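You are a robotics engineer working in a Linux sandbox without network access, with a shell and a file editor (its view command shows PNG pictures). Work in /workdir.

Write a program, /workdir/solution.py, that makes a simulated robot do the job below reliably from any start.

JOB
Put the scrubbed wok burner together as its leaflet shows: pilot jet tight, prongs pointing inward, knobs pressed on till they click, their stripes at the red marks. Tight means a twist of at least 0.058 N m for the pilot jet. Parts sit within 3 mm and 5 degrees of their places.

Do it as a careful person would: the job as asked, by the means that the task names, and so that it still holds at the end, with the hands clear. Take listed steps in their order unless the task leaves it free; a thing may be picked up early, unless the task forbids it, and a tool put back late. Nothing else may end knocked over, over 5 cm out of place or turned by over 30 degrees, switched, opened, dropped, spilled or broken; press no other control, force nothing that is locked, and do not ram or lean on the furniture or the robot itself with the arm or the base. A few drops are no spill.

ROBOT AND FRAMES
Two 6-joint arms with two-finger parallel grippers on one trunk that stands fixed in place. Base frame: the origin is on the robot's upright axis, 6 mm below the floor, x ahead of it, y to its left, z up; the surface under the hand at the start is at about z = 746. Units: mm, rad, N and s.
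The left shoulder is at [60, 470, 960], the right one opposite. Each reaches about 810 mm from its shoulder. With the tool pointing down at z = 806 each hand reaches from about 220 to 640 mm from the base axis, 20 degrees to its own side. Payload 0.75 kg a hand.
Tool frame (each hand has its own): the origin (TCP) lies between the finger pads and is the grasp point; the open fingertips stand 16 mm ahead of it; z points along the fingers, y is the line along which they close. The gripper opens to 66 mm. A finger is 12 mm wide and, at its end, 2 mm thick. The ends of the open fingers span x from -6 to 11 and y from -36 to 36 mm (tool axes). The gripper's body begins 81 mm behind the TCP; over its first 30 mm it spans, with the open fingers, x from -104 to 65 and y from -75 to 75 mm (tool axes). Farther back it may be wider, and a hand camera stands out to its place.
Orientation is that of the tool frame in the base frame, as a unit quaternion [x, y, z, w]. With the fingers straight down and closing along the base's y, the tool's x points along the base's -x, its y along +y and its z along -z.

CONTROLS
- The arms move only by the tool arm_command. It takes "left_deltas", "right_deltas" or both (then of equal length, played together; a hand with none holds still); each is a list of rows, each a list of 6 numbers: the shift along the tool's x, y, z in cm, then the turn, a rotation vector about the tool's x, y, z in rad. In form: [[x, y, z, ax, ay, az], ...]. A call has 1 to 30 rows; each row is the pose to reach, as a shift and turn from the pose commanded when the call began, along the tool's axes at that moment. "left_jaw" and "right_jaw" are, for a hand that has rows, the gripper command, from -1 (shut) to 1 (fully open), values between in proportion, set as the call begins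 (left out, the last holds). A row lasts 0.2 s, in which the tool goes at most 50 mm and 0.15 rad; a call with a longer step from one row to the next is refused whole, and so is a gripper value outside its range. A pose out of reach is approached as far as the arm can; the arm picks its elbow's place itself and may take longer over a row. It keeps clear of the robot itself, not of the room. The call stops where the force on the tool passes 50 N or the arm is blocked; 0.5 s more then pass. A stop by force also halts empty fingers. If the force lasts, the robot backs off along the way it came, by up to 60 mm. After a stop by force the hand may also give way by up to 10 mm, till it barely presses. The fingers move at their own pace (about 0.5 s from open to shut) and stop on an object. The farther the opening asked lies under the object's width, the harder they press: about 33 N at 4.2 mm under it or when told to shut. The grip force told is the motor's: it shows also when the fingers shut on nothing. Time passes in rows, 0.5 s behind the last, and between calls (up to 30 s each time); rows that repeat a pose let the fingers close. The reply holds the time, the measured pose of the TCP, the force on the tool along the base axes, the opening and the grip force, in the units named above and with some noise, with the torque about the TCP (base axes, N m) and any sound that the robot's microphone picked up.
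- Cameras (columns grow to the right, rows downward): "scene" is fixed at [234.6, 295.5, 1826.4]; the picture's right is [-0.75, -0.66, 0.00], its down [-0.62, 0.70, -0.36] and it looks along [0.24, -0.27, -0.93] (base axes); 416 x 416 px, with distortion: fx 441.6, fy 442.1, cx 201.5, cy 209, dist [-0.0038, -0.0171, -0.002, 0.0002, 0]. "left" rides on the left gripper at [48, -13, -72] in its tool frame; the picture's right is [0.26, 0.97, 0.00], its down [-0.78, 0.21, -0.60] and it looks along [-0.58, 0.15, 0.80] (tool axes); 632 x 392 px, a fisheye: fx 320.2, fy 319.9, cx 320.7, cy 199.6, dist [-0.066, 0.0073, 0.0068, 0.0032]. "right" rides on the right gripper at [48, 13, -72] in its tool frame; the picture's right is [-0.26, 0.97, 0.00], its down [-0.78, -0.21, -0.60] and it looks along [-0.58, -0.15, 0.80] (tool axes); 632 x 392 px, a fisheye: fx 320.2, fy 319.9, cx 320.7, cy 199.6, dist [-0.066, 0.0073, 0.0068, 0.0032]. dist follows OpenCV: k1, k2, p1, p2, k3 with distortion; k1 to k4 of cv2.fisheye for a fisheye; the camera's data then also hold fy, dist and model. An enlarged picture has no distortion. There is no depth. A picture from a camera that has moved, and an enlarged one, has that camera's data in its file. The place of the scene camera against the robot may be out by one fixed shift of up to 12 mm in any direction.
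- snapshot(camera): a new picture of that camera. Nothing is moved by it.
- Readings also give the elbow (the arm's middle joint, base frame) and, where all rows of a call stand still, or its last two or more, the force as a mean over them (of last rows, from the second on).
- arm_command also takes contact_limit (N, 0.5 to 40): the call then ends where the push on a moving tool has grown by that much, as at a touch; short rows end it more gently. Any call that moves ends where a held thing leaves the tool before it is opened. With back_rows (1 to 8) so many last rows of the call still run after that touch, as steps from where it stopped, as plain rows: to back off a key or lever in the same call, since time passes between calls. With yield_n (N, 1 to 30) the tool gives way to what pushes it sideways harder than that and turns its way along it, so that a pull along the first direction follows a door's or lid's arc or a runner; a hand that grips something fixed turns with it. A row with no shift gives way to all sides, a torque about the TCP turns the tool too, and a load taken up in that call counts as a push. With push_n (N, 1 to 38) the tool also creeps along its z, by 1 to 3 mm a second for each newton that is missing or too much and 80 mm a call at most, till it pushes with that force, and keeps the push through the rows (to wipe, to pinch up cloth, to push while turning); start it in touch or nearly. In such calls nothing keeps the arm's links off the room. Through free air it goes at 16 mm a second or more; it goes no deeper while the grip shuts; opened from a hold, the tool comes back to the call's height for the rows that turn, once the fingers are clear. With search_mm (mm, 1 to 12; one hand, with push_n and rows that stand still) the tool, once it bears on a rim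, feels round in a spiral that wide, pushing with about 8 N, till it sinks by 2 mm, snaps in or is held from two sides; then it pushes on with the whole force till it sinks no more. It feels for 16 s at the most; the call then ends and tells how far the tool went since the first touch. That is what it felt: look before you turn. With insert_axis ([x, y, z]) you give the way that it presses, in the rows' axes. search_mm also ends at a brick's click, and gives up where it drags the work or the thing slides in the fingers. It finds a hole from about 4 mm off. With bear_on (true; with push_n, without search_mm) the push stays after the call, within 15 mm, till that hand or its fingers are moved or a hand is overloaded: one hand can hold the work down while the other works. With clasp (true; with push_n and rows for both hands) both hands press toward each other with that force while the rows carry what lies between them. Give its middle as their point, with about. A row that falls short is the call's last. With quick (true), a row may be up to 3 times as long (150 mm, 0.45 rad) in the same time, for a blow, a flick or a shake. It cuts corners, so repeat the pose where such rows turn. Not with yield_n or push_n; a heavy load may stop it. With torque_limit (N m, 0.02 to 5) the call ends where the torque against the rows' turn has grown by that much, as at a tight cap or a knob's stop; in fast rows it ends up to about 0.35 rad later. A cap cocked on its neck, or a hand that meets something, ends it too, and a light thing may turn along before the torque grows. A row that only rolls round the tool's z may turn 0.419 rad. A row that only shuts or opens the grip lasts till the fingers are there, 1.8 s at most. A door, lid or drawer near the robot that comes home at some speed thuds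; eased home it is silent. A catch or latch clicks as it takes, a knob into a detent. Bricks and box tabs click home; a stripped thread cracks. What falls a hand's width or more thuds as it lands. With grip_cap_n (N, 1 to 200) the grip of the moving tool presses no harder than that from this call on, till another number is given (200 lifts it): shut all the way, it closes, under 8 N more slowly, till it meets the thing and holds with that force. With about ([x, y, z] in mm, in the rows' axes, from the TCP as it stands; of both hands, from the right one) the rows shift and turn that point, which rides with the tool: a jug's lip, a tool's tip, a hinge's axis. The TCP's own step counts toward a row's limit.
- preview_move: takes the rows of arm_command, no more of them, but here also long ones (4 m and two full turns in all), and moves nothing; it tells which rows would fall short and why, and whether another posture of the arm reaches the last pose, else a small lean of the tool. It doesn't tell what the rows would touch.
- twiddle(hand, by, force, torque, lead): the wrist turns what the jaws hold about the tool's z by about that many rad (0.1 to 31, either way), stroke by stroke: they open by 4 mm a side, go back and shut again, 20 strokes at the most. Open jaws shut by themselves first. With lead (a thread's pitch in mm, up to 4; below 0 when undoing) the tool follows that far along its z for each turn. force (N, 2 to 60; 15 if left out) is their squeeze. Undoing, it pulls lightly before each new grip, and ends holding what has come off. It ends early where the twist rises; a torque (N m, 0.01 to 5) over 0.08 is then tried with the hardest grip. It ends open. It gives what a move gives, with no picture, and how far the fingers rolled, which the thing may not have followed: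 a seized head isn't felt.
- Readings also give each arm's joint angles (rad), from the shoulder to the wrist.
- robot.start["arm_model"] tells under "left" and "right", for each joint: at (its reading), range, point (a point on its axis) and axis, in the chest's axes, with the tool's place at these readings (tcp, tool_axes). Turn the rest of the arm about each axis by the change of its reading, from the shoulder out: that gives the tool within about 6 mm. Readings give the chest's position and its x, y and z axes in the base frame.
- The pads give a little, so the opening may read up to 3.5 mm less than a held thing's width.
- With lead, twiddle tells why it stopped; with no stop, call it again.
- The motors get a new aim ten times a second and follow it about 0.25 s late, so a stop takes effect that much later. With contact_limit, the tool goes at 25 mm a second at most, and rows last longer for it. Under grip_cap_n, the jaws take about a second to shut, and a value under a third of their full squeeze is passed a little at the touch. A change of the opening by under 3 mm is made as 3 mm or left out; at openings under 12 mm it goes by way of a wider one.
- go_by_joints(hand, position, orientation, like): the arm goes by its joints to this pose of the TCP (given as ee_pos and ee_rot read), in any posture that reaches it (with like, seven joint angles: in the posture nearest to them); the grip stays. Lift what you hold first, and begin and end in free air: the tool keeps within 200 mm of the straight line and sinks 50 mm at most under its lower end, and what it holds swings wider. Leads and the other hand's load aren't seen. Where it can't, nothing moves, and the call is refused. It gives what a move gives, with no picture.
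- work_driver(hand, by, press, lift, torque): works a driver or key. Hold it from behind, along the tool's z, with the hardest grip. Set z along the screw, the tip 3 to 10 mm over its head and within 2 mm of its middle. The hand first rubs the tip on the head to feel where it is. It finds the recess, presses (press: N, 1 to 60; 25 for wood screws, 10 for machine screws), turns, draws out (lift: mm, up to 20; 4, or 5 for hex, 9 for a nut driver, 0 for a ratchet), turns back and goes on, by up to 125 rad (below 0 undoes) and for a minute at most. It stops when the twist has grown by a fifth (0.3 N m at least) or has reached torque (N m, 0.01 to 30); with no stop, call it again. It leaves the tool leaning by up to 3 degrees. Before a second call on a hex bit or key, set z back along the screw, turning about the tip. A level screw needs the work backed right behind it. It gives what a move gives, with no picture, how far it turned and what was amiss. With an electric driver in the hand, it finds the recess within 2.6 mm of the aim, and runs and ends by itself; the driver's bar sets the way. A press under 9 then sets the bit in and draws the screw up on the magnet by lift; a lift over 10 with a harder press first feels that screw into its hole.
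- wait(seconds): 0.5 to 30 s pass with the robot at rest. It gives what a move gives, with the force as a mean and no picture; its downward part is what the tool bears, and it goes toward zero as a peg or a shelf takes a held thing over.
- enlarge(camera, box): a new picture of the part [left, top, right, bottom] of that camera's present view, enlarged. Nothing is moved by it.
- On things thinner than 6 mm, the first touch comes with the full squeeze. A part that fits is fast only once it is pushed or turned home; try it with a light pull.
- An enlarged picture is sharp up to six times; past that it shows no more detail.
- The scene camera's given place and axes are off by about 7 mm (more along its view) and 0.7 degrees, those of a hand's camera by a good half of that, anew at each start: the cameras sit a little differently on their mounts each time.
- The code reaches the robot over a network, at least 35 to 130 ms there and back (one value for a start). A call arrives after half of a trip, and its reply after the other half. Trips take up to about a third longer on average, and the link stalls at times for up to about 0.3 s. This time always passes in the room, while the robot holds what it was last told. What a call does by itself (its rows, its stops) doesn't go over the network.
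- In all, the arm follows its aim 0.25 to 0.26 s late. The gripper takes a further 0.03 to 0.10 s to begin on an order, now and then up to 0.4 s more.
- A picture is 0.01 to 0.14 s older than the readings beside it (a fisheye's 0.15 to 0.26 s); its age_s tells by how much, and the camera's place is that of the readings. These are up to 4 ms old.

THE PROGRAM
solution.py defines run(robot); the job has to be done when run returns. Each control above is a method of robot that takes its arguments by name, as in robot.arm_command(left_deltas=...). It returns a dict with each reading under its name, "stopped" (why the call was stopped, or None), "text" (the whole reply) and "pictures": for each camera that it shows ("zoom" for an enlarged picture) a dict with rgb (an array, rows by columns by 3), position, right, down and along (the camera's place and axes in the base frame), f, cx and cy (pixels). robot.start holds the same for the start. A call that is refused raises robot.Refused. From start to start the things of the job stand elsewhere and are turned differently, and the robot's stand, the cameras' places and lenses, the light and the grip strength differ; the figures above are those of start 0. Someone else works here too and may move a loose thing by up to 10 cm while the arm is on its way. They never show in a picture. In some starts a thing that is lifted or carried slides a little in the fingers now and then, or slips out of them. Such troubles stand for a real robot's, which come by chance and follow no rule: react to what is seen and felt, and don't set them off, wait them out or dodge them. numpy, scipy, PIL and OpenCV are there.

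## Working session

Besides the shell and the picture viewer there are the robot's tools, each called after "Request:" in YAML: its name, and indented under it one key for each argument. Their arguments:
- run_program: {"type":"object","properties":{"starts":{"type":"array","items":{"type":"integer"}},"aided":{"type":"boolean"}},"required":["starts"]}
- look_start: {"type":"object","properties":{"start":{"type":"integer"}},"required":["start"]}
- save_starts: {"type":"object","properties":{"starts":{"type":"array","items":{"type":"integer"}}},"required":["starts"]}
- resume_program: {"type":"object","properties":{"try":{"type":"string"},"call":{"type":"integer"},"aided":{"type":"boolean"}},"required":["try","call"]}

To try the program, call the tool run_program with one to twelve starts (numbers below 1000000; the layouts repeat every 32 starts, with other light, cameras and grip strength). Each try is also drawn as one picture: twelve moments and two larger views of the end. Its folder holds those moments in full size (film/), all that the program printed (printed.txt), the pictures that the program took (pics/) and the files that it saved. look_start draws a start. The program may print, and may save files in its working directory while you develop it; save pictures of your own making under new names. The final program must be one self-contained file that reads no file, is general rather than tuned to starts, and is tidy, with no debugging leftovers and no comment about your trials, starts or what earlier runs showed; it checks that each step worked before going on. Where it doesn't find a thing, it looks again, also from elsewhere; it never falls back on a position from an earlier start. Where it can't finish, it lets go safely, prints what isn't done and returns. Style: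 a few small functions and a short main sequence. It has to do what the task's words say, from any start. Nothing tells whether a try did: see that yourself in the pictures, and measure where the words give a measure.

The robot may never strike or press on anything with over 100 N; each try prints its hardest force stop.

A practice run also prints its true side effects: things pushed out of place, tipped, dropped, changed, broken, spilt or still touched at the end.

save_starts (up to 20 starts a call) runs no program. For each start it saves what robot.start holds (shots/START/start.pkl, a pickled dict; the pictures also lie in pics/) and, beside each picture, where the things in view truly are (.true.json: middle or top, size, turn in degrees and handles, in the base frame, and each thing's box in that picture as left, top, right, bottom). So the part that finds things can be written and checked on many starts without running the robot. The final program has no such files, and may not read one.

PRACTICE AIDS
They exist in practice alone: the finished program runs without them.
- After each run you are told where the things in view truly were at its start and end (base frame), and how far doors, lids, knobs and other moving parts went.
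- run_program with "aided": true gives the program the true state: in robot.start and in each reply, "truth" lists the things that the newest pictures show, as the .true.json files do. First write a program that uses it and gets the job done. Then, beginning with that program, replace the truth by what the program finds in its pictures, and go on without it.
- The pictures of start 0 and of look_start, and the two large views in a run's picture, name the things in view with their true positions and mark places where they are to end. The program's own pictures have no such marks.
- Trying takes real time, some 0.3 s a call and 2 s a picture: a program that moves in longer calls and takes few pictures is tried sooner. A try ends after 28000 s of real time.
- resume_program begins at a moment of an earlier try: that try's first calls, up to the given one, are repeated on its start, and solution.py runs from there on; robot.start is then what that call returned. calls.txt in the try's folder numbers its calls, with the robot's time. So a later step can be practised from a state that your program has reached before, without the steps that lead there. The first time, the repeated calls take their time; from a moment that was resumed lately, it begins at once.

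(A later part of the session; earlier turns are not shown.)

```bash
cd /workdir && cat src/7plan.py src/8bench.py
```

```text
# ---------------------------------------------------------------- planning

class Terrain:
    """The heights of all that stands on the table, on a grid."""
    CELL, CORNER, CELLS = 2, np.array([-500, -700]), np.array([450, 700])

    def __init__(self, things, stand, board):
        grid = np.stack(np.meshgrid(*[c + self.CELL * np.arange(n) for c, n in zip(self.CORNER, self.CELLS)], 0, indexing="ij"), -1)[:, :, 0]
        x, y, _ = np.moveaxis(apply(inv(board), grid), 2, 0)
        leaflet, cloth = (x > 160) & (abs(y) < 240), (y > 380) & (abs(x + 30) < 140)
        areas = [(abs(grid + [25, 0, 0]) <= [134, 110, 0]).all(2), (abs(x + 10) <= 170) & (abs(y) <= 370), leaflet, cloth, apply(inv(stand), grid)[..., 0] < 195]
        self.exact = np.select(areas, [0, BOARD_TOP, 4 * (x - 170), np.minimum(.6 * (y - 445), 100), stand[2, 3] + 850], TABLE_TOP)
        for shape, T in [(BODY, ORIGIN), (BOARD, board), *things]:
            points = apply(T, shape.cloud(1.7))
            np.maximum.at(self.exact, self.cells(points), points[:, 2])
        self.near, self.wide = [cv2.dilate(self.exact, cv2.getStructuringElement(cv2.MORPH_ELLIPSE, (n, n))) for n in (3, 11)]
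        self.firm = cv2.erode(np.where(leaflet | cloth, TABLE_TOP, self.exact), np.ones((5, 5)))

    def cells(self, points):
        index = np.clip(np.rint((points[..., :2] - self.CORNER) / self.CELL), 0, self.CELLS - 1).astype(int)
        return index[..., 0], index[..., 1]

    def gap(self, poses, points, heights):
        """How far the points, carried to each of the poses, stay above the heights."""
        p = points @ np.swapaxes(poses[..., :3, :3], -1, -2) + poses[..., None, :3, 3]
        return (p[..., 2] - heights[self.cells(p)]).min(-1)

    def landing(self, shape, R, eye, ray):
        """The pose of a shape, turned by R, that has come down along a ray with its middle until it rests."""
        centred, height = shift(*-apply(R, shape.middle)) @ R, BOARD_TOP + 20
        for _ in range(3):
            height -= self.gap(shift(*eye + ray * (height - eye[2]) / ray[2]) @ centred, shape.cloud(5), self.firm)
        return shift(*eye + ray * (height - eye[2]) / ray[2]) @ centred

    def crowding(self, poses, opening):
        """How closely tool poses pass the things around them: infinite where they would touch."""
        tips, rest = fingertips(opening).cloud(5), np.r_[knuckles(opening).cloud(12), PALM.cloud(16)]
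        clear = (self.gap(poses, tips, self.exact) > 0) & (self.gap(poses, rest, self.near) > 4)
        wide = np.minimum(self.gap(poses, tips, self.wide), self.gap(poses, rest, self.wide) - 14)
        return np.where(clear, np.clip(-wide / 5, 0, 2) + np.clip(-3 * self.gap(poses, tips, self.near), 0, 15), np.inf)

    def headroom(self, T, points, margin):
        """How far a pose has to rise for the points that it carries to pass over everything."""
        return max(0., margin - self.gap(T, points, self.wide))


def options(arms, kind, pose, terrain, seating=0, choice=None):
    """For each arm and grip, the cost of holding a part in a pose, and the tool's pose in the part's frame.

    A ring that is let go over its seat may lean; with a seating of 1, as far as to touch down with its edge."""
    choice, leans = choice or kind.grips, np.unique(np.linspace(-1, 1, 5) * seating * kind.drop / kind.shape.radius)
    leaning = np.array([[motion(np.r_[0, 0, 0, lean * g["pose"][:3, 1]]) @ g["pose"] for g in choice] for lean in leans])
    holds, costs, best = np.concatenate(kind.alike[:, None, None] @ leaning), [], []
    tools = pose @ holds
    slant = np.arccos(np.clip(-tools[..., 2, 2], -1, 1))
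    for arm in arms:
        cost = np.maximum(strain(q := arm.solve(tools)), strain(arm.solve(shift(z=35) @ tools)))
        cost += 3 * slant ** 2 - tools[..., 2, 0] + 4 * np.resize(abs(leans), (len(holds), 1)) + [g["penalty"] / 2 for g in choice]
        if kind is GUARD and not seating:
            cost += 8 * np.maximum(moment(q, kind.weight) - 10.2, 0)
        cost[slant > 72 * DEG] = np.inf
        for k, grip in enumerate(choice):
            cost[np.argsort(cost[:, k])[14 * len(leans):], k] = np.inf
            left = np.isfinite(cost[:, k])
            if left.any():
                cost[left, k] += terrain.crowding(tools[left, k], min(grip["width"] + 4, 66) if seating else grip["opening"])
        costs.append(cost.min(0))
        best.append(holds[cost.argmin(0), np.arange(len(choice))])
    return np.concatenate(costs), np.concatenate(best)


def free_places(radius, terrain):
    """Patches of the table in front of the burner on which nothing lies."""
    clear = lathe([(r, 1) for r in np.arange(0, radius + 5, 10)]).reshape(-1, 3)
    return [T for y in range(-240, 161, 80) if terrain.gap(T := shift(-190 - max(radius, 70), y, TABLE_TOP), clear, terrain.wide) > 0]


def stands(part, terrain):
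    """Ways to set a part down for a new grip: the pose to let go in, and the pose in which it then rests."""
    kind, lying = part.kind, part.pose[2, 2] < .7
    if kind is PRONG and not lying:
        return [(T @ R, T @ R) for T in SOCKETS for R in spins(2) if terrain.gap(T, np.array([[0, 0, 20]]), terrain.near) > 0]
    turns = [(R, R) for R in spins(1 if kind.round else 8) if kind is not PRONG]
    if kind is KNOB:
        turns += [(R @ turn("x", lean * DEG), R) for R in spins(8) for lean in (35, -35)]
    if lying:
        turns += [(R, R) for R in spins(8) @ (turn("y", np.pi / 2) if kind.round else shift(*-part.pose[:3, 3]) @ part.pose)]
    return [tuple(T @ shift(z=-apply(R, kind.shape.cloud(5))[:, 2].min()) @ R for R in pair)
            for T in free_places(kind.shape.radius, terrain) for pair in turns]


def about_seat(bench, part):
    """The terrain that the fingers must clear at a part's seat; the one inside the burner ring may brush the crown."""
    return bench.terrain(part, *[p for p in bench.parts if part.kind is RING and p.kind in (INNER, CROWN)])


class Move:
    """One arm's taking a part and setting it down at a goal.

    A prong is set down bowed a little, since one let go leaning backward rocks over and stays on its toe.
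    A knob is set down turned a little, since the yielding wrist twists it back as it presses."""
    DETOUR, BOW, TWIST = 3, 1.5 * DEG, 1 * DEG

    def __init__(self, arms, part, place, rest, taking, giving, later):
        k = np.argmin(taking[0] + giving[0])
        self.arm, self.other = arms if k < len(part.kind.grips) else arms[::-1]
        self.part, self.grip, self.cost, self.last = part, part.kind.grips[k % len(part.kind.grips)], taking[0][k] + giving[0][k] + later, not later
        self.hold, self.place, self.rest = taking[1][k], place, rest
        allowance = {PRONG: turn("y", self.BOW), KNOB: turn("z", -self.TWIST * self.arm.side)}.get(part.kind, ORIGIN)
        self.goal = place @ allowance @ giving[1][k] @ inv(self.hold)

    def adapt(self, bench):
        """Turns the goal of a round part to suit the way it really sits in the hand."""
        (cost,), (hold,) = options([self.arm], self.part.kind, self.place, about_seat(bench, self.part), 1.1, [dict(self.grip, pose=self.hold)])
        if np.isfinite(cost):
            self.goal = self.place @ hold @ inv(self.hold)
        elif self.arm.solve(self.over(0))[2] < LOWEST[2]:
            raise Mishap(f"the {self.part.kind.name} sits askew in the hand")

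    def foot(self):
        """Where the middle of the part's foot is in the tool's frame."""
        return inv(self.hold)[:3, 3]

    def over(self, height, inward=0, aside=0):
        """The tool's pose with the part over its goal, and off it toward the shoulder or to the side."""
        x, y = unit(self.arm.inward(self.goal))
        return shift(inward * x - aside * y, inward * y + aside * x, height) @ self.goal @ self.hold


def cheapest(moves):
    return min((move for move in moves if move and np.isfinite(move.cost)), key=lambda move: move.cost, default=None)


def plan(bench, part, seat):
    """The first move of the best way to bring a part to its seat, by way of up to two stands."""
    arms, kind, terrain = bench.arms, part.kind, bench.terrain(part)
    taking, seating = options(arms, kind, part.pose, terrain), options(arms, kind, shift(z=kind.drop) @ seat, about_seat(bench, part), .6)
    moves, detour = [Move(arms, part, seat, seat, taking, seating, 0)], Move.DETOUR * (2 if kind is PRONG else 1)
    if moves[0].cost > taking[0].min() + seating[0].min() + detour:
        places = stands(part, terrain)
        giving = [options(arms, kind, put, terrain) for put, _ in places]
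        retaking = np.array([g[0] if np.allclose(put, rest) else options(arms, kind, rest, terrain)[0] + 3 for g, (put, rest) in zip(giving, places)])
        if places:
            later = (retaking + seating[0]).min(1) + detour
            later = np.minimum(later, ((retaking[:, None] + np.array([g[0] for g in giving])).min(2) + later).min(1) + detour)
            moves += [Move(arms, part, *place, taking, g, cost) for place, g, cost in zip(places, giving, later)]
    return cheapest(moves)


def make_way(bench, part):
    """The move that takes the nearest loose neighbour of a part off to a stand."""
    loose = [p for p in bench.parts if p is not part and p.seat is None and p.pose is not None]
    other = min(loose, key=lambda p: norm(p.middle() - part.middle()) - p.kind.shape.radius, default=part)
    arms, kind, terrain = bench.arms, other.kind, bench.terrain(other)
    taking = options(arms, kind, other.pose, terrain)
    return cheapest(Move(arms, other, put, rest, taking, options(arms, kind, put, terrain), 1) for put, rest in stands(other, terrain)
                    if norm(other.middle() - part.middle()) < 120 < norm(put[:3, 3] - part.middle()))


def strokes(bench, part, seat):
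    """The arm, and its tool's poses, that give the pilot jet a quarter turn most easily."""
    terrain, found = bench.terrain(part), []
    for arm, grip in product(bench.arms, grips((0, 0, 21), "y", 5, 14, 30, (0, 55))):
        tools = seat @ spins(24)[::-1] @ grip["pose"]
        cost = strain(q := arm.solve(tools)) + terrain.crowding(tools, 30) + 3 * np.arccos(-tools[0, 2, 2]) ** 2
        cost[abs(q - np.roll(q, 1, 0)).max(1) > 1] = np.inf
        found += [(np.roll(cost, -k)[:7].max(), arm, np.roll(tools, -k, 0)[:7]) for k in range(24)]
    return min(found, key=lambda f: f[0])[1:]


def pulls(bench):
    """How each arm should draw the burner toward itself, so that the far sockets come within easy reach; 35 mm in all at most."""
    ways = np.array([[arm.inward(far) for far in SOCKETS[:2]] for arm in bench.arms])
    loose, toward = np.concatenate([apply(T, shape.cloud(5)) for shape, T in bench.things()]), unit(ways.sum(1))
    vacant = [all(norm((T - far)[:3, 3]) > 10 for _, T in bench.things()) for far in SOCKETS[:2]]

    def room(slide):
        return (abs(loose[loose[:, 2] < -5, :2] - slide + [24, 0]) - [134, 110]).max(1).min(initial=30)

    def cost(lengths):
        slide = lengths @ toward
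        barred = norm(slide - bench.board[:2, 3]) > 35 or room(slide) < room(0)
        excess = np.maximum(norm(ways - slide, axis=2) - [[720, 735], [735, 720]], 0).min(0)
        return excess ** 2 @ vacant + (1e6 if barred else 200) * np.count_nonzero(lengths)
    return np.diag(min(product((0, 12, 19, 26, 33), repeat=2), key=cost)) @ toward


# ---------------------------------------------------------------- the workplace

SLIDING = blur((8, 8, .01), (1e-5, 1e-5, .06))


class Part:
    def __init__(self, kind, pose=None):
        self.kind, self.pose, self.spread = kind, pose, blur(1, .02)
        self.seat, self.fast, self.fallen = None, kind not in (JET, KNOB), False

    def middle(self):
        return apply(self.pose, self.kind.shape.middle)


def viewpoint(arm, point, swing, tilt, roll, distance):
    """A tool pose from which the camera sees a point between the fingertips, or the nearest that the arm reaches."""
    away = -unit(arm.inward(shift(*point)))
    R = turn("z", np.arctan2(away[1], away[0]) + swing * DEG) @ turn("y", np.pi - tilt * DEG) @ turn("z", roll * DEG)
    T = shift(*point) @ R @ shift(*-arm.mount[:3, 3] - distance * unit(arm.PAD - arm.mount[:3, 3]))
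    while arm.solve(T)[2] < .55 and arm.inward(T) @ away < -300:
        T = shift(*-10 * away) @ T
    return T


class Bench:
    """The robot's arms and cameras, and what is known of the parts."""
    LOOKOUTS = np.array([(-60, -280, -40), (-200, -40, -40), (-30, 260, -40), (40, 0, -20)])

    def __init__(self, robot):
        self.arms = []
        self.arms += [Arm(robot, name, self.arms) for name in ("left", "right")]
        self.scene, self.stand, self.board, self.earlier = Camera(robot, "scene", self.arms), ORIGIN, ORIGIN, []
        self.parts = [Part(PRONG, T) for T in HOLDERS] + [Part(kind) for kind in (GUARD, FLAME, RING, KNOB, KNOB, CROWN, INNER, JET)]

    def things(self, *without):
        return [(p.kind.shape, p.pose) for p in self.parts if p not in without and p.pose is not None]

    def terrain(self, *without):
        return Terrain(self.things(*without), self.stand, self.board)

    def backdrop(self, *without):
        return [(BODY, ORIGIN), (CASING, ORIGIN), (BOARD, self.board), (TABLE, self.board), *self.things(*without)]

    def find_burner(self):
        self.scene.mount = shift(-580, -10, -800) @ self.scene.lens.given
        picture = self.scene.zoom(np.zeros(3), 420)
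        lock_roughly(picture, range(-16, 17, 4), 110)
        self.scene.mount = picture.pose
        pictures = [self.scene.zoom(DECK, 160), *[self.scene.zoom(p, 240) for p in self.LOOKOUTS[[0, 2]]]]
        if lock(pictures, [(BODY, ORIGIN), (BOARD, ORIGIN)], SURROUNDINGS[::2], (10, .03), (8, 5, 3)) < .3:
            raise Mishap("the burner is not to be seen")
        self.scene.mount = pictures[0].pose
        leaning = self.scene.mount @ inv(self.scene.lens.given)
        self.stand = turn("z", twist_of(leaning)[5]) @ shift(*-inv(leaning)[:3, 3])
        self.restand(ORIGIN)

    def find(self, part, camera, views, least=.5):
        """Searches some pictures of a camera for a part; tells whether it was found."""
        kind, terrain, part.pose, best = part.kind, self.terrain(part), None, 0
        for rank, ray in enumerate(spots(views, kind, self.things(part), self.earlier)[:6]):
            T = terrain.landing(kind.shape, turn("y", kind.tilts[0] * DEG), camera.eye()[:3, 3], ray)
            picture = camera.zoom(apply(T, kind.shape.middle), 2.5 * kind.shape.radius)
            score, T, length = search(picture, kind, ray, terrain, self.backdrop(part), part.fallen)
            if score > least and length * .85 ** rank > best:
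                part.pose, part.spread, best = T, blur((4, 4, 2), .1), length * .85 ** rank
                if score > .62:
                    break
        return part.pose is not None

    def survey(self, thorough):
        """Finds every part whose place is not known: with the scene camera, and else with the hands' cameras."""
        for arm in self.arms:
            self.park(arm, 1.2)
        self.keep_up(self.scene.zoom(DECK, 220), self.backdrop())
        views = [self.scene.zoom(point, 300) for point in self.LOOKOUTS]
        self.follow_board(views)
        lost = [part for part in self.parts if part.pose is None and not self.find(part, self.scene, views)]
        self.earlier = self.earlier or [copy(view) for view in 2 * views if not lost]
        for point, arm in zip(self.LOOKOUTS, [self.arms[k] for k in (1, 1, 0, 0)]):
            if lost and thorough:
                self.travel(arm, viewpoint(arm, point, 0, 0, 0, 350))
                views = [arm.snapshot()]
                lost = [part for part in lost if not self.find(part, arm, views)]
                self.park(arm)

    def calibrate(self, arm):
        """Finds how an arm's camera sits, by its fingers, and how its joints' readings err, by views of the burner."""
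        views = []
        for swing, tilt, roll in ((0, 15, 0), (40, 10, 0), (-30, 20, 60), (-25, 35, 110), (0, 25, -70)):
            q = arm.solve(viewpoint(arm, DECK, swing * arm.side, tilt, roll * arm.side, 270))
            arm.follow(np.clip(q, LOWEST, HIGHEST), pace=45, rest=2)
            views.append((arm.angles, arm.snapshot(), arm.zoom(DECK, 160)))
        pictures = [picture for view in views for picture in view[1:]]
        for picture in pictures:
            picture.pose, picture.masks = arm.mount, [(knuckles(66), inv(arm.mount))]
        M, score, _ = fit(pictures, [(fingertips(66), ORIGIN)], (), arm.mount[:3, 3], (4, .005), (40, 30, 20, 10, 5, 3))
        arm.mount = arm.bracket = inv(M) @ arm.mount
        for angles, whole, close in views:
            whole.pose = arm.pose(angles) @ arm.mount
            whole.masks = close.masks = [(shape, inv(arm.mount)) for shape, _ in arm.shapes()]
            lock_roughly(whole, (0,) if len(arm.sightings) > 2 else range(-8, 9, 4), 16 if len(arm.sightings) > 2 else 70)
            close.pose = whole.pose
            if lock([whole, close], [(BODY, ORIGIN)], self.backdrop()[1:], (5, .02), (5, 3)) > .5:
                arm.calibrate(angles, whole.pose, DECK, blur(.2, .002))
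        if score < .4 or len(arm.sightings) < 3:
            raise Mishap(f"the {arm.name} arm cannot be calibrated")

    def view(self, arm, part):
        """A picture of a part and the spread of the picture's pose, which is corrected by the burner where that shows."""
        picture, middle, doubt = arm.look(part.middle()), part.middle(), blur(.7, .004)
        if norm(middle[:2]) < 160 and middle[2] > 0:
            masks, picture.masks = picture.masks, [*picture.masks, (part.kind.shape, inv(picture.pose) @ part.pose)]
            self.keep_up(picture, things := self.backdrop(part))
            M, score, cov = fit([picture], things[:2], things[2:], middle, blur((1.5, 1.5, 1), .005), (6, 4, 3))
            picture.masks = masks
            if score > .45:
                picture.pose, doubt = inv(M) @ picture.pose, cov
        return picture, doubt

    def keep_up(self, picture, things, least=2.3):
        """Follows the burner where a picture shows that it has slid on its board."""
        for reaches in ((20, 12, 8, 5), (50, 35, 24, 16, 10, 5)):
            M, score, _ = fit([picture], things[:2], things[2:], np.zeros(3), SLIDING, reaches, 300)
            if score > .5:
                if norm(twist_of(M) * [1, 1, 0, 0, 0, 100]) > least:
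                    picture.pose = inv(M) @ picture.pose
                    self.restand(inv(M))
                return

    def follow_board(self, views):
        """Follows the board, with the parts on it, where some pictures show that it has slid on the table."""
        M, score, _ = fit(views, [(BOARD, self.board)], [t for t in self.backdrop() if t[0] is not BOARD], np.zeros(3), SLIDING, (24, 16, 10, 5, 3))
        if score > .4 and norm(twist_of(M) * [1, 1, 0, 0, 0, 300]) > 4:
            self.board = M @ self.board
            for part in self.parts:
                if part.pose is not None and BOARD_TOP < part.middle()[2] < 0:
                    part.pose, part.spread = M @ part.pose, part.spread + blur((3, 3, .1), .01)

    def restand(self, M):
        """Moves the robot, all else that is not on the burner, and one of the two sets of earlier pictures, against the burner."""
        self.stand, self.board, self.scene.mount = M @ self.stand, M @ self.board, M @ self.scene.mount
        for arm in self.arms:
            arm.base = self.stand @ arm.shoulder
        for picture in self.earlier[:len(self.LOOKOUTS)]:
            picture.pose = self.scene.mount
        for part in self.parts:
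            if part.pose is not None and (part.middle()[2] < 0 or any(arm.held is part for arm in self.arms)):
                part.pose = M @ part.pose

    def observe(self, arm, part, seat=None):
        """Updates a part's pose from a picture of an arm's camera; returns the score, NaN where the part is hidden.

        A knob may show its stripe at the other end. A part near the given seat is in it where that explains the picture about as well."""
        (picture, doubt), shape, others = self.view(arm, part), part.kind.shape, self.backdrop(part)
        ways = [track(picture, shape, part.pose @ R, part.spread, others, doubt + blur(.15, .004)) for R in spins(1 + (part.kind is KNOB))]
        score, T, spread = ways[-1] if ways[-1][0] > ways[0][0] + .08 else ways[0]
        if seat is not None and norm((T - seat)[:3, 3]) < 15:
            play, reaches = (.05, (12, 7, 4, 3)) if part.kind is PRONG else (1e-4, (7, 4, 3))
            M, close, _ = fit([picture], [(shape, seat)], others, seat[:3, 3], (.5, .5, .01, play, play, .03), reaches)
            if close > .4 and evidence(picture, (shape, M @ seat), others) > .82 * evidence(picture, (shape, T), others):
                score, T = max(score, close), M @ seat
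        if score > .35:
            part.pose, part.spread = T, spread
        arm.latest = picture
        return score

    def rethink(self, arm, part):
        """Searches an arm's latest picture afresh for a part that fits it poorly; tells whether another pose fits clearly better."""
        picture, others = arm.latest, self.backdrop(part)
        score, T, length = search(picture, part.kind, unit(part.middle() - picture.pose[:3, 3]), self.terrain(part), others, part.fallen)
        if better := score > .58 and length > 1.15 * evidence(picture, (part.kind.shape, part.pose), others):
            part.pose, part.spread = T, blur(2, .05)
        return better

    def triangulate(self, part, guess):
        """Refines a part's pose, or another guess at it, by the latest pictures of both hands together."""
        pictures, shape, others = [arm.latest for arm in self.arms], part.kind.shape, self.backdrop(part)
        fits = [(T, *fit(pictures, [(shape, T)], others, sigma=(3, .1), reaches=(20, 12, 8, 5, 3, 3))) for T in (part.pose, guess)]
        T, M, score, _ = max(fits, key=lambda found: found[2])
        if score > .45:
            part.pose = M @ T

    def facets(self, arm, part):
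        """How the six edges of the pilot jet stand, as a complex number whose angle goes round once in a sixth of a turn."""
        picture, _ = self.view(arm, part)
        T = fit([picture], [(JET.shape, part.pose)], self.backdrop(part), sigma=(.7, .7, 1.5, .01, .01, .01), reaches=(6, 4, 3))[0] @ part.pose
        x, y, _ = apply(inv(T), picture.pose[:3, 3])
        a = np.arctan2(y, x) + np.arange(-46, 47, 2) * DEG
        shade = picture.at(picture.project(apply(T, [np.c_[7.6 * np.cos(a), 7.6 * np.sin(a), 0 * a + z] for z in range(14, 28)])))
        return np.gradient(shade[..., 0].mean(0)) ** 2 @ np.exp(6j * a)

    def travel(self, arm, goal, opening=None):
        """Swings an arm to a pose, just high enough to pass over everything."""
        points, terrain, other = hand_cloud(66), self.terrain(arm.held), self.other(arm)
        if arm.held:
            points = np.r_[hand_cloud(arm.opening), apply(inv(arm.pose()) @ arm.held.pose, arm.held.kind.shape.cloud(8))]
        ends, heights = np.array([arm.angles, np.clip(arm.solve(goal), LOWEST - .06, HIGHEST + .02)]), np.maximum(terrain.wide, -10)
        for level in range(10, 300, 10):
            a, b = [arm.raised(q, level - z) for q, z in zip(ends, terrain.gap(arm.pose(ends), points, 0 * heights))]
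            if terrain.gap(arm.pose(np.linspace(a, b, 40)), points, heights).min() > 18:
                break
        if cdist(np.concatenate([arm.bulk(q) for q in (*np.linspace(a, b, 12)[1:], ends[1])]), other.bulk(other.angles)).min() < 50 and not other.held:
            self.park(other)
        arm.follow(a, b, pace=26 if arm.held else 45, rest=0)
        arm.follow(ends[1], pace=22, opening=opening)

    def other(self, arm):
        return self.arms[arm is self.arms[0]]

    def park(self, arm, swing=.1):
        q = np.array([arm.side * swing, -.35, 2.05, 0, 1.44, 0])
        if abs(arm.angles - q).max() > .1:
            self.travel(arm, arm.pose(q), opening=66)

    def watch(self, arm, part, staying=True):
        """Takes an arm's camera to where it sees a part well, across the line of most doubt; tells whether there is such a place."""
        other, terrain, point, views = self.other(arm), self.terrain(), part.middle(), []
        doubt, here = part.spread[:3, :3] / np.trace(part.spread[:3, :3]), arm.pose()
        rival = np.concatenate([other.bulk(other.angles) - [0, 0, z] for z in (0, 40)])
        poses = [viewpoint(arm, point, swing, tilt, 0, distance + part.kind.shape.radius / 2)
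                 for swing, tilt, distance in product((-50, -25, 0, 25, 50), (0, 15, 30), (200, 260, 330))]
        for T in [here] * staying + poses:
            q, eye = arm.solve(T), T @ arm.mount
            if terrain.gap(T, hand_cloud(66), terrain.wide) > 20 and (not other.held or cdist(rival, arm.bulk(q)).min() > 65):
                arm.lens.pose = eye
                arm.lens.masks = [(s, inv(eye) @ P) for s, P in other.shapes()] + [(s, inv(arm.mount)) for s, _ in arm.shapes()]
                ray, far = unit(point - eye[:3, 3]), norm(point - eye[:3, 3])
                shown = Outline(arm.lens, [(part.kind.shape, part.pose)], self.backdrop(part)).weight.sum() * far
                views.append((strain(q) / 3 + max(far, 200) / 250 + 2 * ray @ doubt @ ray - 3 * np.log(shown + 1) - .4 * (T is here), T))
        best = min(views, key=lambda view: view[0], default=(0, here))[1]
        if best is not here:
            self.travel(arm, best, opening=66)
        return bool(views)
```

```bash
cd /workdir && cat src/9act.py; cat src/dbg.py src/full.py
```

```text
# ---------------------------------------------------------------- handling a part

def hover(bench, tool, opening, move=None):
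    """The pose over a tool pose at which the hand, and what it carries in a move, is above the things around."""
    points = hand_cloud(opening)
    if move:
        points = np.r_[points, apply(inv(move.hold), move.part.kind.shape.cloud(5))]
    return shift(z=bench.terrain(move and move.part).headroom(tool, points, 12)) @ tool


def misfit(part, seat):
    """How far a part is beside and above a seat (mm), and how much it is tilted and turned (degrees)."""
    T, off = inv(seat) @ part.pose, (part.pose - seat)[:3, 3]
    return np.array([norm(off[:2]), off[2], np.arccos(min(T[2, 2], 1)) / DEG, 0 if part.kind.round else abs(np.arctan2(T[1, 0], T[0, 0])) / DEG])


def sight(bench, move, slide, helped, seat):
    """The score and pose of a held part that may have slid by so many mm; the other hand's camera helps if need be."""
    arm, part = move.arm, move.part
    part.pose, lever = arm.pose() @ inv(move.hold), np.kron(np.eye(2), arm.pose()[:3, :3])
    lever[:3, 3:] = np.cross(lever[3:, 3:], part.middle() - apply(arm.pose(), arm.PAD), axis=0)
    part.spread = lever @ blur(slide, slide / 25) @ lever.T
    score = bench.observe(arm, part, seat)
    if helped or not score > .5:
        part.spread = part.spread + lever @ blur((slide, 0, slide), (0, slide / 25, 0)) @ lever.T
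        if bench.watch(move.other, part):
            score = np.fmax(score, bench.observe(move.other, part, seat))
            if seat is None:
                bench.triangulate(part, arm.pose() @ inv(move.hold))
    return np.nan_to_num(score), part.pose


def gauge(bench, move, slide, helped=False, seat=None):
    """Measures how a part sits in the hand; where it does not show as expected, it may have slid much farther."""
    arm, part = move.arm, move.part
    if arm.opening < .5:
        raise Mishap(f"the {part.kind.name} has slipped out")
    score, pose = sight(bench, move, slide, helped, seat)
    if score < .5 and (again := sight(bench, move, 6, helped, seat))[0] > score + .1:
        score, pose = again
    if score < .35:
        raise Mishap(f"the {part.kind.name} has slipped")
    part.pose, move.hold = pose, inv(pose) @ arm.pose()
    if not part.kind.round and norm(twist_of(inv(move.hold) @ move.grip["pose"])[3:]) > (20 if part.kind is PRONG else 45) * DEG:
        raise Mishap(f"the {part.kind.name} sits askew in the hand")


def runway(bench, move):
    """A step of 20 mm along the freest way by which a gripped part can be drawn inward until the shoulder can lift it."""
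    arm, part, terrain = move.arm, move.part, bench.terrain(move.part)

    def bumps(step):
        way = np.array([shift(*k * step) for k in range(15)])
        way = way[:1 + overloaded(arm.solve(way @ arm.pose()), part.kind.weight, 10.3).sum()]
        return (terrain.gap(way @ part.pose, part.kind.shape.cloud(8), terrain.near) < -6).sum()
    return min((apply(turn("z", a * DEG), [*20 * unit(arm.inward(arm.pose())), 0]) for a in (0, 12, -12, 24, -24, 36, -36, 48, -48)), key=bumps)


def lift(bench, move):
    """Raises a part over its neighbours; as long as the shoulder is too weak for that, the part is drawn inward."""
    arm, part, start, height = move.arm, move.part, move.arm.pose(), 0
    arm.held = part
    if part.kind.weight < 3 or part.middle()[2] > 0 or not overloaded(arm.angles, arm.load, 8.5):
        return arm.reach(hover(bench, shift(z=15) @ start, arm.opening, move))
    step = shift(*runway(bench, move))
    for _ in range(16):
        arm.heave(shift(z=min(height, 15)) @ start)
        before, height = height, (arm.pose() - start)[2, 3]
        if height > 22 and not overloaded(arm.angles, arm.load):
            break
        if height < before + 4 or height > 22:
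            start = step @ start


def grasp(bench, arm, tool, grip):
    """Lowers the open hand to a pose and shuts it."""
    arm.reach(hover(bench, tool, grip["opening"]), grip["opening"])
    arm.alight(tool)
    for allowance in (1, 2):
        if (arm.pose() - tool)[2, 3] < -2.2:
            arm.reach(shift(z=10) @ tool)
            arm.alight(shift(z=allowance) @ tool)
    if (arm.pose() - tool)[2, 3] > 6:
        raise Mishap("the fingers met something")
    arm.jaws(0)
    if abs(arm.opening - grip["width"]) > 8 or arm.opening < .5:
        raise Mishap("the grip missed")


def pick(bench, move):
    """Grips a part, after a last look from close by, and from elsewhere if that shows it poorly."""
    arm, part = move.arm, move.part
    bench.travel(arm, hover(bench, part.pose @ move.hold, 66), opening=66)
    part.spread = part.spread + blur(1, .02)
    if bench.observe(arm, part) < .4:
        if not (bench.watch(arm, part, staying=False) and bench.observe(arm, part) > .45):
            part.pose = None
            raise Mishap(f"the {part.kind.name} is no longer there")
        bench.travel(arm, hover(bench, part.pose @ move.hold, 66))
    grasp(bench, arm, part.pose @ move.hold, move.grip)
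    move.hold = inv(part.pose) @ arm.pose()


def entered(part, seat):
    return (misfit(part, seat) < [4 + part.kind.drop / 2, part.kind.drop + part.kind.depth / 2, 20, 20]).all()


def insert(bench, move, offset, helped):
    """Lines a held part up over its goal and lowers it; tells whether it went in."""
    arm, part, kind = move.arm, move.part, move.part.kind
    if misfit(part, move.goal)[1] < kind.depth + 6 + kind.drop:
        arm.reach(move.over(kind.depth + 18 + kind.drop))
    gauge(bench, move, 1.2, helped)
    if misfit(part, move.goal)[2:].max() > 1.5:
        arm.reach(move.over(misfit(part, move.goal)[1]))
    arm.tare()
    arm.lower(move.over(kind.drop or kind.depth + 2.5, *offset), move.foot())
    if not kind.drop and arm.feel(move.goal[2, 3] + kind.depth - 5, move.foot(), 4):
        arm.lower(move.over(-3), move.foot(), within=None, push=2.5)
    arm.ease()
    gauge(bench, move, 1.2, helped, move.goal if kind.round and not kind.drop and entered(part, move.goal) else None)
    return entered(part, shift(z=2.5 * (kind is CROWN)) @ move.goal)


def carry(bench, move):
    """Takes a gripped part to its goal."""
    arm, part, kind = move.arm, move.part, move.part.kind
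    lift(bench, move)
    gauge(bench, move, 2)
    if move.last and kind.round:
        move.adapt(bench)
    bench.travel(arm, shift(z=20) @ hover(bench, move.over(0), arm.opening, move))
    gauge(bench, move, 1.5)
    arm.reach(hover(bench, move.over(0), arm.opening, move))
    arm.clicks = 0
    if move.last or kind is PRONG:
        offsets = np.array([(.8, 0), (.8, 0), (.2, 0), (2, 0), (.8, 1.5), (.8, -1.5), (-1, 0)]) + [.8 * (kind is PRONG), 0]
        if not any(insert(bench, move, offset, k > 1 or kind is PRONG) for k, offset in enumerate(offsets)):
            raise Mishap(f"the {kind.name} does not go in")
    else:
        arm.alight(move.over(-10), within=None, push=2.5)


def settle(move):
    """Sets a gripped part straight in its seat; a knob is then pressed, harder and harder, until it clicks."""
    arm, part = move.arm, move.part
    _, above, *skew = misfit(part, move.goal)
    if max(skew) > 1.7 and not (part.kind.round and arm.held):
        arm.nudge(arm.solve(move.over(above)), rest=1)
        arm.alight(move.over(part.kind.drop - 2), point=move.foot(), within=None, push=2.5)
    if part.kind is KNOB and not part.fast:
        for force in range(6, 39, 4):
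            if not arm.clicks and arm.support - arm.idle < 37:
                arm.press(move.foot(), force)
        part.fast = arm.clicks > 0
        arm.ease()


def let_go(bench, arm):
    """Opens the fingers a little and raises them clear; the arm slackens first, unless a ring is to drop over its collar."""
    dropping, arm.held = arm.held and arm.held.kind.drop, None
    if not dropping:
        arm.follow(arm.angles, rest=0)
    arm.jaws(arm.opening + (6 if dropping else 10))
    arm.reach(hover(bench, arm.pose(), arm.opening))


def perform(bench, move):
    """Makes a move. A part that is nearly there is only set straight, and one that can hardly be held is only drawn nearer."""
    arm, part = move.arm, move.part
    pick(bench, move)
    if entered(part, move.goal):
        arm.tare()
    elif move.grip["penalty"] > 10 and part.middle()[2] < 0:
        move.rest, move.last = shift(*arm.drag(3 * runway(bench, move))) @ part.pose, False
    else:
        carry(bench, move)
    if move.last or part.kind is PRONG:
        settle(move)
    part.pose, part.spread = move.rest, blur(1.5, .04)
    let_go(bench, arm)


def tighten(bench, part, seat):
    """Screws the pilot jet down with a light grip until it stops, and then with the hardest until that has twice slipped on it."""
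    arm, tools = strokes(bench, part, seat)
    bench.travel(arm, hover(bench, tools[0], 30), opening=30)
    arm.alight(tools[0])
    part.pose, stalls = seat, 0
    before = bench.facets(arm, part)
    for _ in range(45):
        path = arm.solve(tools)
        arm.follow(path[0], rest=0)
        arm.jaws(0, 200 if stalls else 10)
        if abs(arm.opening - 13) > 5:
            break
        arm.follow(*path[1:], pace=45)
        arm.jaws(30)
        arm.follow(*path[-2::-1], pace=45)
        now = bench.facets(arm, part)
        before, stalls = now, stalls + 1 if abs(np.angle(now / before)) < .5 else 0
        if stalls == 3:
            break
    part.fast = stalls == 3
    arm.jaws(30)
    arm.reach(hover(bench, arm.pose(), 30))


def draw_near(bench):
    """Slides the burner a little on its board, by a near socket, where a far socket is at the very end of the arms' reach."""
    for arm, socket, pull in zip(bench.arms, SOCKETS[:1:-1], pulls(bench)):
        if pull.any() and np.isfinite(costs := options([arm], SOCKET, socket, bench.terrain())[0]).any():
            grip = SOCKET.grips[costs.argmin()]
            bench.travel(arm, hover(bench, socket @ grip["pose"], 66), opening=66)
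            grasp(bench, arm, socket @ grip["pose"], grip)
            bench.restand(shift(*-arm.drag(pull)))
            let_go(bench, arm)
            bench.travel(arm, viewpoint(arm, DECK, 0, 15, 0, 270), opening=66)
            bench.keep_up(arm.snapshot(), bench.backdrop(), 0)


# ---------------------------------------------------------------- the job

STEPS = [(JET, STUD @ shift(z=4.5)), (INNER, ORIGIN), (CROWN, shift(z=32.8)), (RING, ORIGIN), (FLAME, shift(z=26)), (GUARD, ORIGIN),
         *[(PRONG, T) for T in SOCKETS], *[(KNOB, T @ shift(z=3.8)) for T in SHAFTS]]


def seated(part, seat):
    return (misfit(part, seat) < ([2.8, 3, 2.2, 4] if part.kind is PRONG else [3.2, 3, 3.2, 6])).all()


def inspect(bench, part, seat, choose=min):
    """Takes a close look, by choice with the nearer hand, at where a part is thought to be, and around there; tells whether it is found."""
    arm = choose(bench.arms, key=lambda arm: norm(arm.inward(part.pose)))
    for _ in range(2):
        rocking = np.r_[3 * part.pose[:3, 0], .06 * part.pose[:3, 1]] * (part.kind is PRONG)
        part.spread = part.spread + blur((2, 2, .5), .01) + np.outer(rocking, rocking)
        score = bench.observe(arm, part, seat) if bench.watch(arm, part) else np.nan
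        if (score < .65 and not entered(part, seat) and bench.rethink(arm, part)) or score > .45:
            return True
        if not bench.find(part, arm, [arm.snapshot()], .58):
            break
    part.pose = None
    return False


def locate(bench, part, seat):
    """Makes sure where a part is: where it was last seen, else anywhere on the table, else about its seat."""
    for stage in range(5):
        if stage % 2:
            bench.survey(thorough=stage > 1)
        elif stage:
            part.pose, part.spread = seat, blur(5, .12)
        if part.pose is not None and inspect(bench, part, seat):
            return
    raise Mishap(f"the {part.kind.name} is not to be found")


def deliver(bench, part, seat):
    """Moves a part one stage toward its seat; tells whether it is then seen to be in it."""
    locate(bench, part, seat)
    if entered(part, seat) and not seated(part, seat) and not inspect(bench, part, seat, max):
        locate(bench, part, seat)
    if seated(part, seat) and (part.fast or part.kind is JET):
        return True
    move = plan(bench, part, seat) or make_way(bench, part)
    if not move:
        raise Mishap(f"the {part.kind.name} is out of reach")
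    perform(bench, move)
    return bench.observe(move.arm, move.part, move.rest) > .45 and seated(part, seat) and part.kind is not PRONG


def set_aside(bench, arm):
    """Sets down what a hand holds: where it is, or from over the burner on a free patch of the table."""
    part, shape, terrain = arm.held, arm.held.kind.shape, bench.terrain(arm.held)
    if norm(part.middle()[:2]) < 150 + shape.radius and part.middle()[2] > 0:
        hanging = shift(*-part.middle()[:2], 10 - apply(part.pose, shape.cloud(5))[:, 2].min()) @ arm.pose()
        tools = np.concatenate([T @ spins(12) @ hanging for T in free_places(shape.radius, terrain) or [shift(-260)]])
        arm.follow(arm.raised(arm.angles, 50), pace=10)
        cost = strain(arm.solve(tools)) + np.minimum(terrain.crowding(tools, 66), 50) + norm(tools[:, :3, 3] - part.middle(), axis=1) / 200
        bench.travel(arm, shift(z=40) @ tools[cost.argmin()])
    part.spread = blur(4, .15)
    arm.alight(shift(z=TABLE_TOP - part.middle()[2]) @ arm.pose(), within=10, push=2.5)


def recover(bench):
    """Empties both hands and raises them clear."""
    for arm in bench.arms:
        with suppress(Mishap):
            if arm.held:
                arm.held.fallen = True
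                if arm.opening > 1.5:
                    set_aside(bench, arm)
        with suppress(Mishap):
            let_go(bench, arm)


def install(bench, kind, seat):
    """Puts a part in its seat, starting over after a mishap."""
    loose = [part for part in bench.parts if part.kind is kind and part.seat is None]
    easiest = cheapest(plan(bench, part, seat) for part in loose if part.pose is not None and len(loose) > 1)
    part = easiest.part if easiest else loose[0]
    for _ in range(14):
        try:
            draw_near(bench)
            if deliver(bench, part, seat):
                if kind is JET:
                    tighten(bench, part, seat)
                if part.fast:
                    part.seat = seat
                    return
        except Mishap:
            if sum(arm.stops for arm in bench.arms) > 3:
                raise
            recover(bench)
    raise Mishap(f"the {kind.name} cannot be put in")


def prepare(bench):
    for arm in bench.arms:
        arm.jump(np.array([-.6 * arm.side, 0, 1.75, 0, 1.39, 0]))
        arm.follow(np.array([1.2 * arm.side, -.35, 2.05, 0, 1.44, 0]), pace=45, opening=66)
    bench.find_burner()
    bench.survey(thorough=False)
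    for arm in bench.arms:
        bench.calibrate(arm)
        bench.park(arm)
    if any(part.pose is None for part in bench.parts):
        bench.survey(thorough=True)


def review(bench):
    """Looks once more at the loose parts on top, which a knock may have shifted, and sets them right."""
    for part in bench.parts[::-1]:
        if part.kind in (CROWN, FLAME, PRONG):
            seat, part.seat = part.seat, None
            install(bench, part.kind, seat)


def assemble(bench):
    prepare(bench)
    for kind, seat in STEPS:
        install(bench, kind, seat)
    review(bench)


def run(robot):
    bench = Bench(robot)
    try:
        assemble(bench)
    except (Mishap, robot.Refused) as trouble:
        recover(bench)
        print(f"Stopped because {trouble}. Not in place:", ", ".join(part.kind.name for part in bench.parts if part.seat is None))
    for arm in bench.arms:
        with suppress(Mishap):
            bench.park(arm, .6)
import pickle,time as _t,traceback,os
np.set_printoptions(suppress=True,linewidth=220,precision=1)
_L=open('log.txt','w');_N=[0,0];_T0=_t.time();_B=[];_truth={};_TT={}
def say(*a): print('[%d]'%_N[0],*a,file=_L,flush=True)
class _R:
    def __init__(s,r): s.r=r;s.start=r.start;s.Refused=r.Refused
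    def __getattr__(s,n):
        def f(**k):
            if _t.time()-_T0>_LIM[1]: raise Cut
            t=_t.time();x=getattr(s.r,n)(**k);_N[0]+=1;_TT[n]=_TT.get(n,0)+_t.time()-t
            if n in('snapshot','enlarge'):
                if x.get('truth'): _truth['t']=x['truth'];_world(x['truth'])
            else:
                ex=[l for l in x['text'].split('\n') if not l.startswith(('time','left_','right_','chest','truth','stops so')) and 'joints allow' not in l]
                if ex or x['stopped']: say('!!',x['stopped'],ex)
            return x
        return f
def _draw(pic,things,others):
    I=(255*(pic.rgb/255.)**.7).astype('u1')
    for th,ot in zip(things,others):
        o=Outline(pic,[th],ot)
        if not len(o.points): continue
        pl,st=o.peaks(o.points,3);now=pic.project(o.points)
        good=(st*np.exp(-(pl-(now*o.normal).sum(1)[:,None])**2/4.5)).max(1)
        for p,g in zip(now,good): cv2.circle(I,tuple(int(v) for v in p*16),10,(0,255,0) if g>.4 else (255,0,255),-1,cv2.LINE_AA,4)
    cv2.putText(I,str(_N[0]),(4,20),0,.7,(255,255,0),2);cv2.imwrite('o%04d.jpg'%_N[0],I[...,::-1])
def _tw(T): return twist_of(T)*[1,1,1,57.3,57.3,57.3]
_KINDS={id(k.shape):k for k in (JET,INNER,CROWN,RING,FLAME,GUARD,PRONG,KNOB)}
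def _tr(kind,T):
    if 'W' not in _truth: return ''
    c=[(apply(_truth['W'],t['centre'])-apply(T,kind.shape.middle),t['tilt']) for t in _truth.get('t',[]) if t['name']==kind.name]
    return 'truth%s t%d'%min(c,key=lambda x:norm(x[0])) if c else ''
_track=track
def track(picture,shape,T,spread,others,doubt):
    r=_track(picture,shape,T,spread,others,doubt);k=_KINDS[id(shape)];m=apply(T,shape.middle)
    say('  track',k.name,'%.2f'%r[0],'moved',_tw(about(-m,r[1]@inv(T))),'sd',np.sqrt(np.diag(r[2]))*[1,1,1,57,57,57],'at',r[1][:3,3],'t%.1f'%np.degrees(np.arccos(min(1,r[1][2,2]))),_tr(k,r[1]))
    _draw(picture,[(shape,r[1]),(BODY,ORIGIN)],[others,[(shape,r[1]),*others[1:]]])
    nm=lambda L:[(_KINDS[id(s)].name,P) for s,P in L if id(s) in _KINDS]
    pickle.dump(dict(png=cv2.imencode('.png',picture.rgb)[1],pose=picture.pose,focus=picture.focus,centre=picture.centre,fisheye=picture.fisheye,masks=[P for _,P in picture.masks],op=[a.opening for a in _B[0].arms],kind=k.name,T=T,spread=spread,others=nm(others),doubt=doubt,result=r),open('t%04d.pkl'%_N[0],'wb'))
    return r
_fit=fit
def fit(pictures,things,*a,**k):
    r=_fit(pictures,things,*a,**k)
    if things[0][0] is BODY and len(a)==5 and norm(twist_of(r[0])*[1,1,0,0,0,100])>1.5: say('  SLID %.2f'%r[1],_tw(r[0]))
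    if things[0][0] is BODY and len(a)==4: say('  lock %.2f'%r[1],_tw(about(-a[1],r[0])),'sd',np.sqrt(np.diag(r[2]))[:3])
    return r
_search=search
def search(picture,kind,ray,terrain,others,*a):
    r=_search(picture,kind,ray,terrain,others,*a)
    if r[1] is None: say('  search',kind.name,'none');return r
    say('  search',kind.name,'%.2f'%r[0],r[1][:3,3],'t%.0f'%np.degrees(np.arccos(min(1,r[1][2,2]))),_tr(kind,r[1]));_draw(picture,[(kind.shape,r[1])],[others]);return r
def _wrap(owner,name,before=None,after=None):
    f=owner[name] if isinstance(owner,dict) else getattr(owner,name)
    def g(*a,**k):
        if before: say(name,*before(*a,**k))
        n=_N[0];r=f(*a,**k)
        if after: say(' ',name,'n=%d'%(_N[0]-n),*after(r,*a,**k))
        return r
    owner.__setitem__(name,g) if isinstance(owner,dict) else setattr(owner,name,g)
def _mv(b,m,*a):
    return (m.part.kind.name,m.arm.name,'slant %.0f'%np.degrees(np.arccos(-m.hold[2,2])),'up' if m.hold[2,0]>0 else 'down','w',m.grip['width'],'op',m.arm.opening,'cost %.1f'%m.cost,'last' if m.last else 'stand',m.goal[:3,3],'time',m.arm.reply['time'],'real %.0f'%(_t.time()-_T0))
_wrap(globals(),'pick',_mv);_wrap(globals(),'carry',_mv);_wrap(Arm,'drag',None,lambda r,s,w:(w,r,s.reply[s.name+'_wrist_force']));_wrap(Bench,'facets',None,lambda r,*a:('%.0f'%(np.degrees(np.angle(r))/6),[t['yaw'] for t in _truth.get('t',[]) if 'jet' in t['name']]))
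_wrap(Arm,'lower',None,lambda r,s,goal,point=Arm.PAD,*a,**k:(r,'F %.1f/%.1f'%(s.support,s.idle),apply(s.pose(),point)-apply(goal,point),_tw(s.pose()@inv(goal))[3:],'q',np.array2string(s.angles,precision=2)))
_wrap(Arm,'feel',None,lambda r,s,floor,point,*a,**k:(r,'F %.1f'%(s.support-s.idle),apply(s.pose(),point)))
_wrap(Arm,'press',None,lambda r,s,point,f:(f,'F',s.reply[s.name+'_wrist_force'],'%.1f'%(s.support-s.idle),apply(s.pose(),point)))
_wrap(globals(),'insert',None,lambda r,b,m,*a:(r,misfit(m.part,m.goal)))
_wrap(globals(),'seated',None,lambda r,p,seat:(r,misfit(p,seat)))
_wrap(Arm,'jaws',None,lambda r,s,o,*a,**k:(o,s.opening,s.reply[s.name+'_grasp_force']))
_wrap(Bench,'triangulate',None,lambda r,b,p,g:(p.pose[:3,3],'t%.1f'%np.degrees(np.arccos(min(1,p.pose[2,2]))),_tr(p.kind,p.pose)))
_wrap(Bench,'rethink',None,lambda r,*a:(r,))
def _cal(r,b,s):
    d=np.array([_tw(A@s.pose(q)@s.mount@B) for q,A,B,_ in s.sightings]);return (s.name,len(d),'rms',np.array2string(np.sqrt((d*d).mean(0)),precision=2),s.errors[:6]*57.3,s.errors[6:12],s.errors[12:]*57.3,'mount',s.mount[:3,3])
_wrap(Bench,'calibrate',None,_cal)
_send=Arm.send;_S=[]
def _snd(s,aims,*a,**k):
    try: _send(s,aims,*a,**k)
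    finally: _S.append(dict(n=_N[0],arm=s.name,aim=s.aim,q=s.angles,way=s.way,lead=s.lead(s.angles),load=s.load,t=s.reply['time'],pose=s.pose(),F=s.reply[s.name+'_wrist_force'],M=s.reply[s.name+'_ft_torque'],op=s.opening,g=s.reply[s.name+'_grasp_force'],by=[f.name for f in traceback.extract_stack()[-6:-1]]))
Arm.send=_snd
_mi=Mishap.__init__
_LIM=[7,4200]
class Cut(BaseException): pass
def _minit(s,*a):
    say('MISHAP',*a);_mi(s,*a);_LIM[0]-=1
    if _B: keep(_B[0])
    if _LIM[0]<=0: raise Cut
Mishap.__init__=_minit
_bi=Bench.__init__
def _binit(s,r): _B.append(s);_bi(s,r)
Bench.__init__=_binit
def keep(b):
    pickle.dump(dict(W=_truth.get('W'),scene=b.scene.mount,board=b.board,arms=[{k:v for k,v in a.__dict__.items() if k not in('robot','hands','lens','held','latest')} for a in b.arms],held=[a.held and b.parts.index(a.held) for a in b.arms],parts=[(p.pose,p.spread,p.seat,p.fast) for p in b.parts],n=_N[0]),open('k%04d.pkl'%_N[0],'wb'));say('KEPT')
def restore(robot,run,n):
    import glob
    d=sorted(glob.glob('/workdir/runs/%s*'%run))[0];k=pickle.load(open(d+'/k%04d.pkl'%n,'rb'));robot.start=pickle.load(open(d+'/start.pkl','rb'));pickle.dump(robot.start,open('start.pkl','wb'))
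    b=Bench(robot);b.scene.mount=k['scene'];_N[0]=n;b.board=k.get('board',ORIGIN)
    if k['W'] is not None: _truth['W']=k['W']
    for a,x,h in zip(b.arms,k['arms'],k.get('held',[None]*2)): a.__dict__.update(x);a.held=None if h is None else b.parts[h]
    b.stand=b.arms[0].base@inv(b.arms[0].shoulder)
    for p,x in zip(b.parts,k['parts']): p.pose,p.spread,p.seat,p.fast=x
    return b
def _world(L):
    t=[t for t in L if 'body' in t['name']]
    if t: t=t[0];_truth['W']=inv(shift(*t['centre'][:2],t['foot_top_z'][0]+45)@turn('z',(t['yaw']+90)*DEG)@shift(17.5))
_run=run
def run(robot):
    _world(robot.start.get('truth',[]))
    pickle.dump(robot.start,open('start.pkl','wb'))
    try: main(_R(robot))
    except Cut: print('CUT')
    except Exception as e: say('CRASH',traceback.format_exc());print('CRASH',repr(e)[:80]);keep(_B[0])
    finally: pickle.dump(_S,open('sends.pkl','wb'));print('real %.0f s'%(_t.time()-_T0))
def main(robot):
    global install,prepare
    _i,_p=install,prepare
    def install(b,kind,seat): say('STEP',kind.name);_i(b,kind,seat);keep(b)
    def prepare(b): _p(b);keep(b)
    _run(robot)
```

```bash
cd /workdir && cat dev/off.py; ls runs | tail -30 | tr '\n' ' '; ls runs/045_start49 | head -20; ls runs/045_start49 | grep -v '^[otk][0-9]' ; df -h /workdir | tail -1
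```

```text
from util import *
import os
np.set_printoptions(precision=1)
R=[]
for D in sorted(sum([glob.glob('/workdir/runs/%s*'%r) for r in sys.argv[1:]],[])):
    txt=open(D+'/log.txt').read();S=pickle.load(open(D+'/sends.pkl','rb'));row=[]
    try:
        for nm in ('burner ring','flame ring'):
            seg=txt.split('STEP '+nm)[1].split('STEP')[0];n=int(re.findall(r'\[(\d+)\] +insert n',seg)[-1]);s=[s for s in S if s['n']<=n][-1]
            m=re.findall(r'track %s .* at \[(.*?)\] .*truth\[(.*)\]'%nm,seg if nm[0]=='b' else txt)
            n2=int(re.findall(r'\[(\d+)\] +track '+nm,seg if nm[0]=='b' else txt)[-1]);T=pickle.load(open(D+'/t%04d.pkl'%n2,'rb'))['result'][1]
            tr=(apply(T,KINDS[nm].shape.middle)+np.array(m[-1][1].split(),float))[:2]
            n1=max(int(k) for k in re.findall(r'\[(\d+)\] +track '+nm,seg) if int(k)<=n);T1=pickle.load(open(D+'/t%04d.pkl'%n1,'rb'))['result'][1]
            row.append((tr,unit(s['pose'][:2,3]),T1,s['arm'][0],apply(T,KINDS[nm].shape.middle)[:2]))
    except IndexError: continue
    (r,g,T1,a,er),(f,h,T2,b,ef)=row
    lean=lambda T:unit(T[:2,2])
    R.append([norm(r),norm(f),norm(f-r),r@g,r@lean(T1),(f-r)@h,(f-r)@lean(T2),norm(ef-f),norm(er-r)])
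    print(os.path.basename(D).replace('start',''),a,r,'g',g,'lean',T1[:2,2]*57,b,f-r,'%.1f/%.1f'%(norm(f),norm(ef)))
R=np.array(R);np.set_printoptions(precision=2);print(R.mean(0),R.std(0),R.max(0))
041_start26 041_start28 041_start30 041_start9 042_start30 043_start30 043_start33 043_start34 043_start36 043_start37 043_start38 043_start39 043_start40 043_start42 043_start45 043_start52 043_start61 044_start36 045_start35 045_start41 045_start43 045_start44 045_start45 045_start46 045_start47 045_start48 045_start49 045_start50 045_start56 045_start59 calls.txt
film
film.png
k0056.pkl
k0254.pkl
k0340.pkl
k0419.pkl
k0506.pkl
k0581.pkl
k0699.pkl
k0783.pkl
k0835.pkl
k0895.pkl
k0978.pkl
k1031.pkl
k1112.pkl
k1158.pkl
k1161.pkl
k1165.pkl
k1168.pkl
calls.txt
film
film.png
log.txt
pics
printed.txt
sends.pkl
solution.py
start.pkl
/dev/vda        252G   12G   70G  14% /
```

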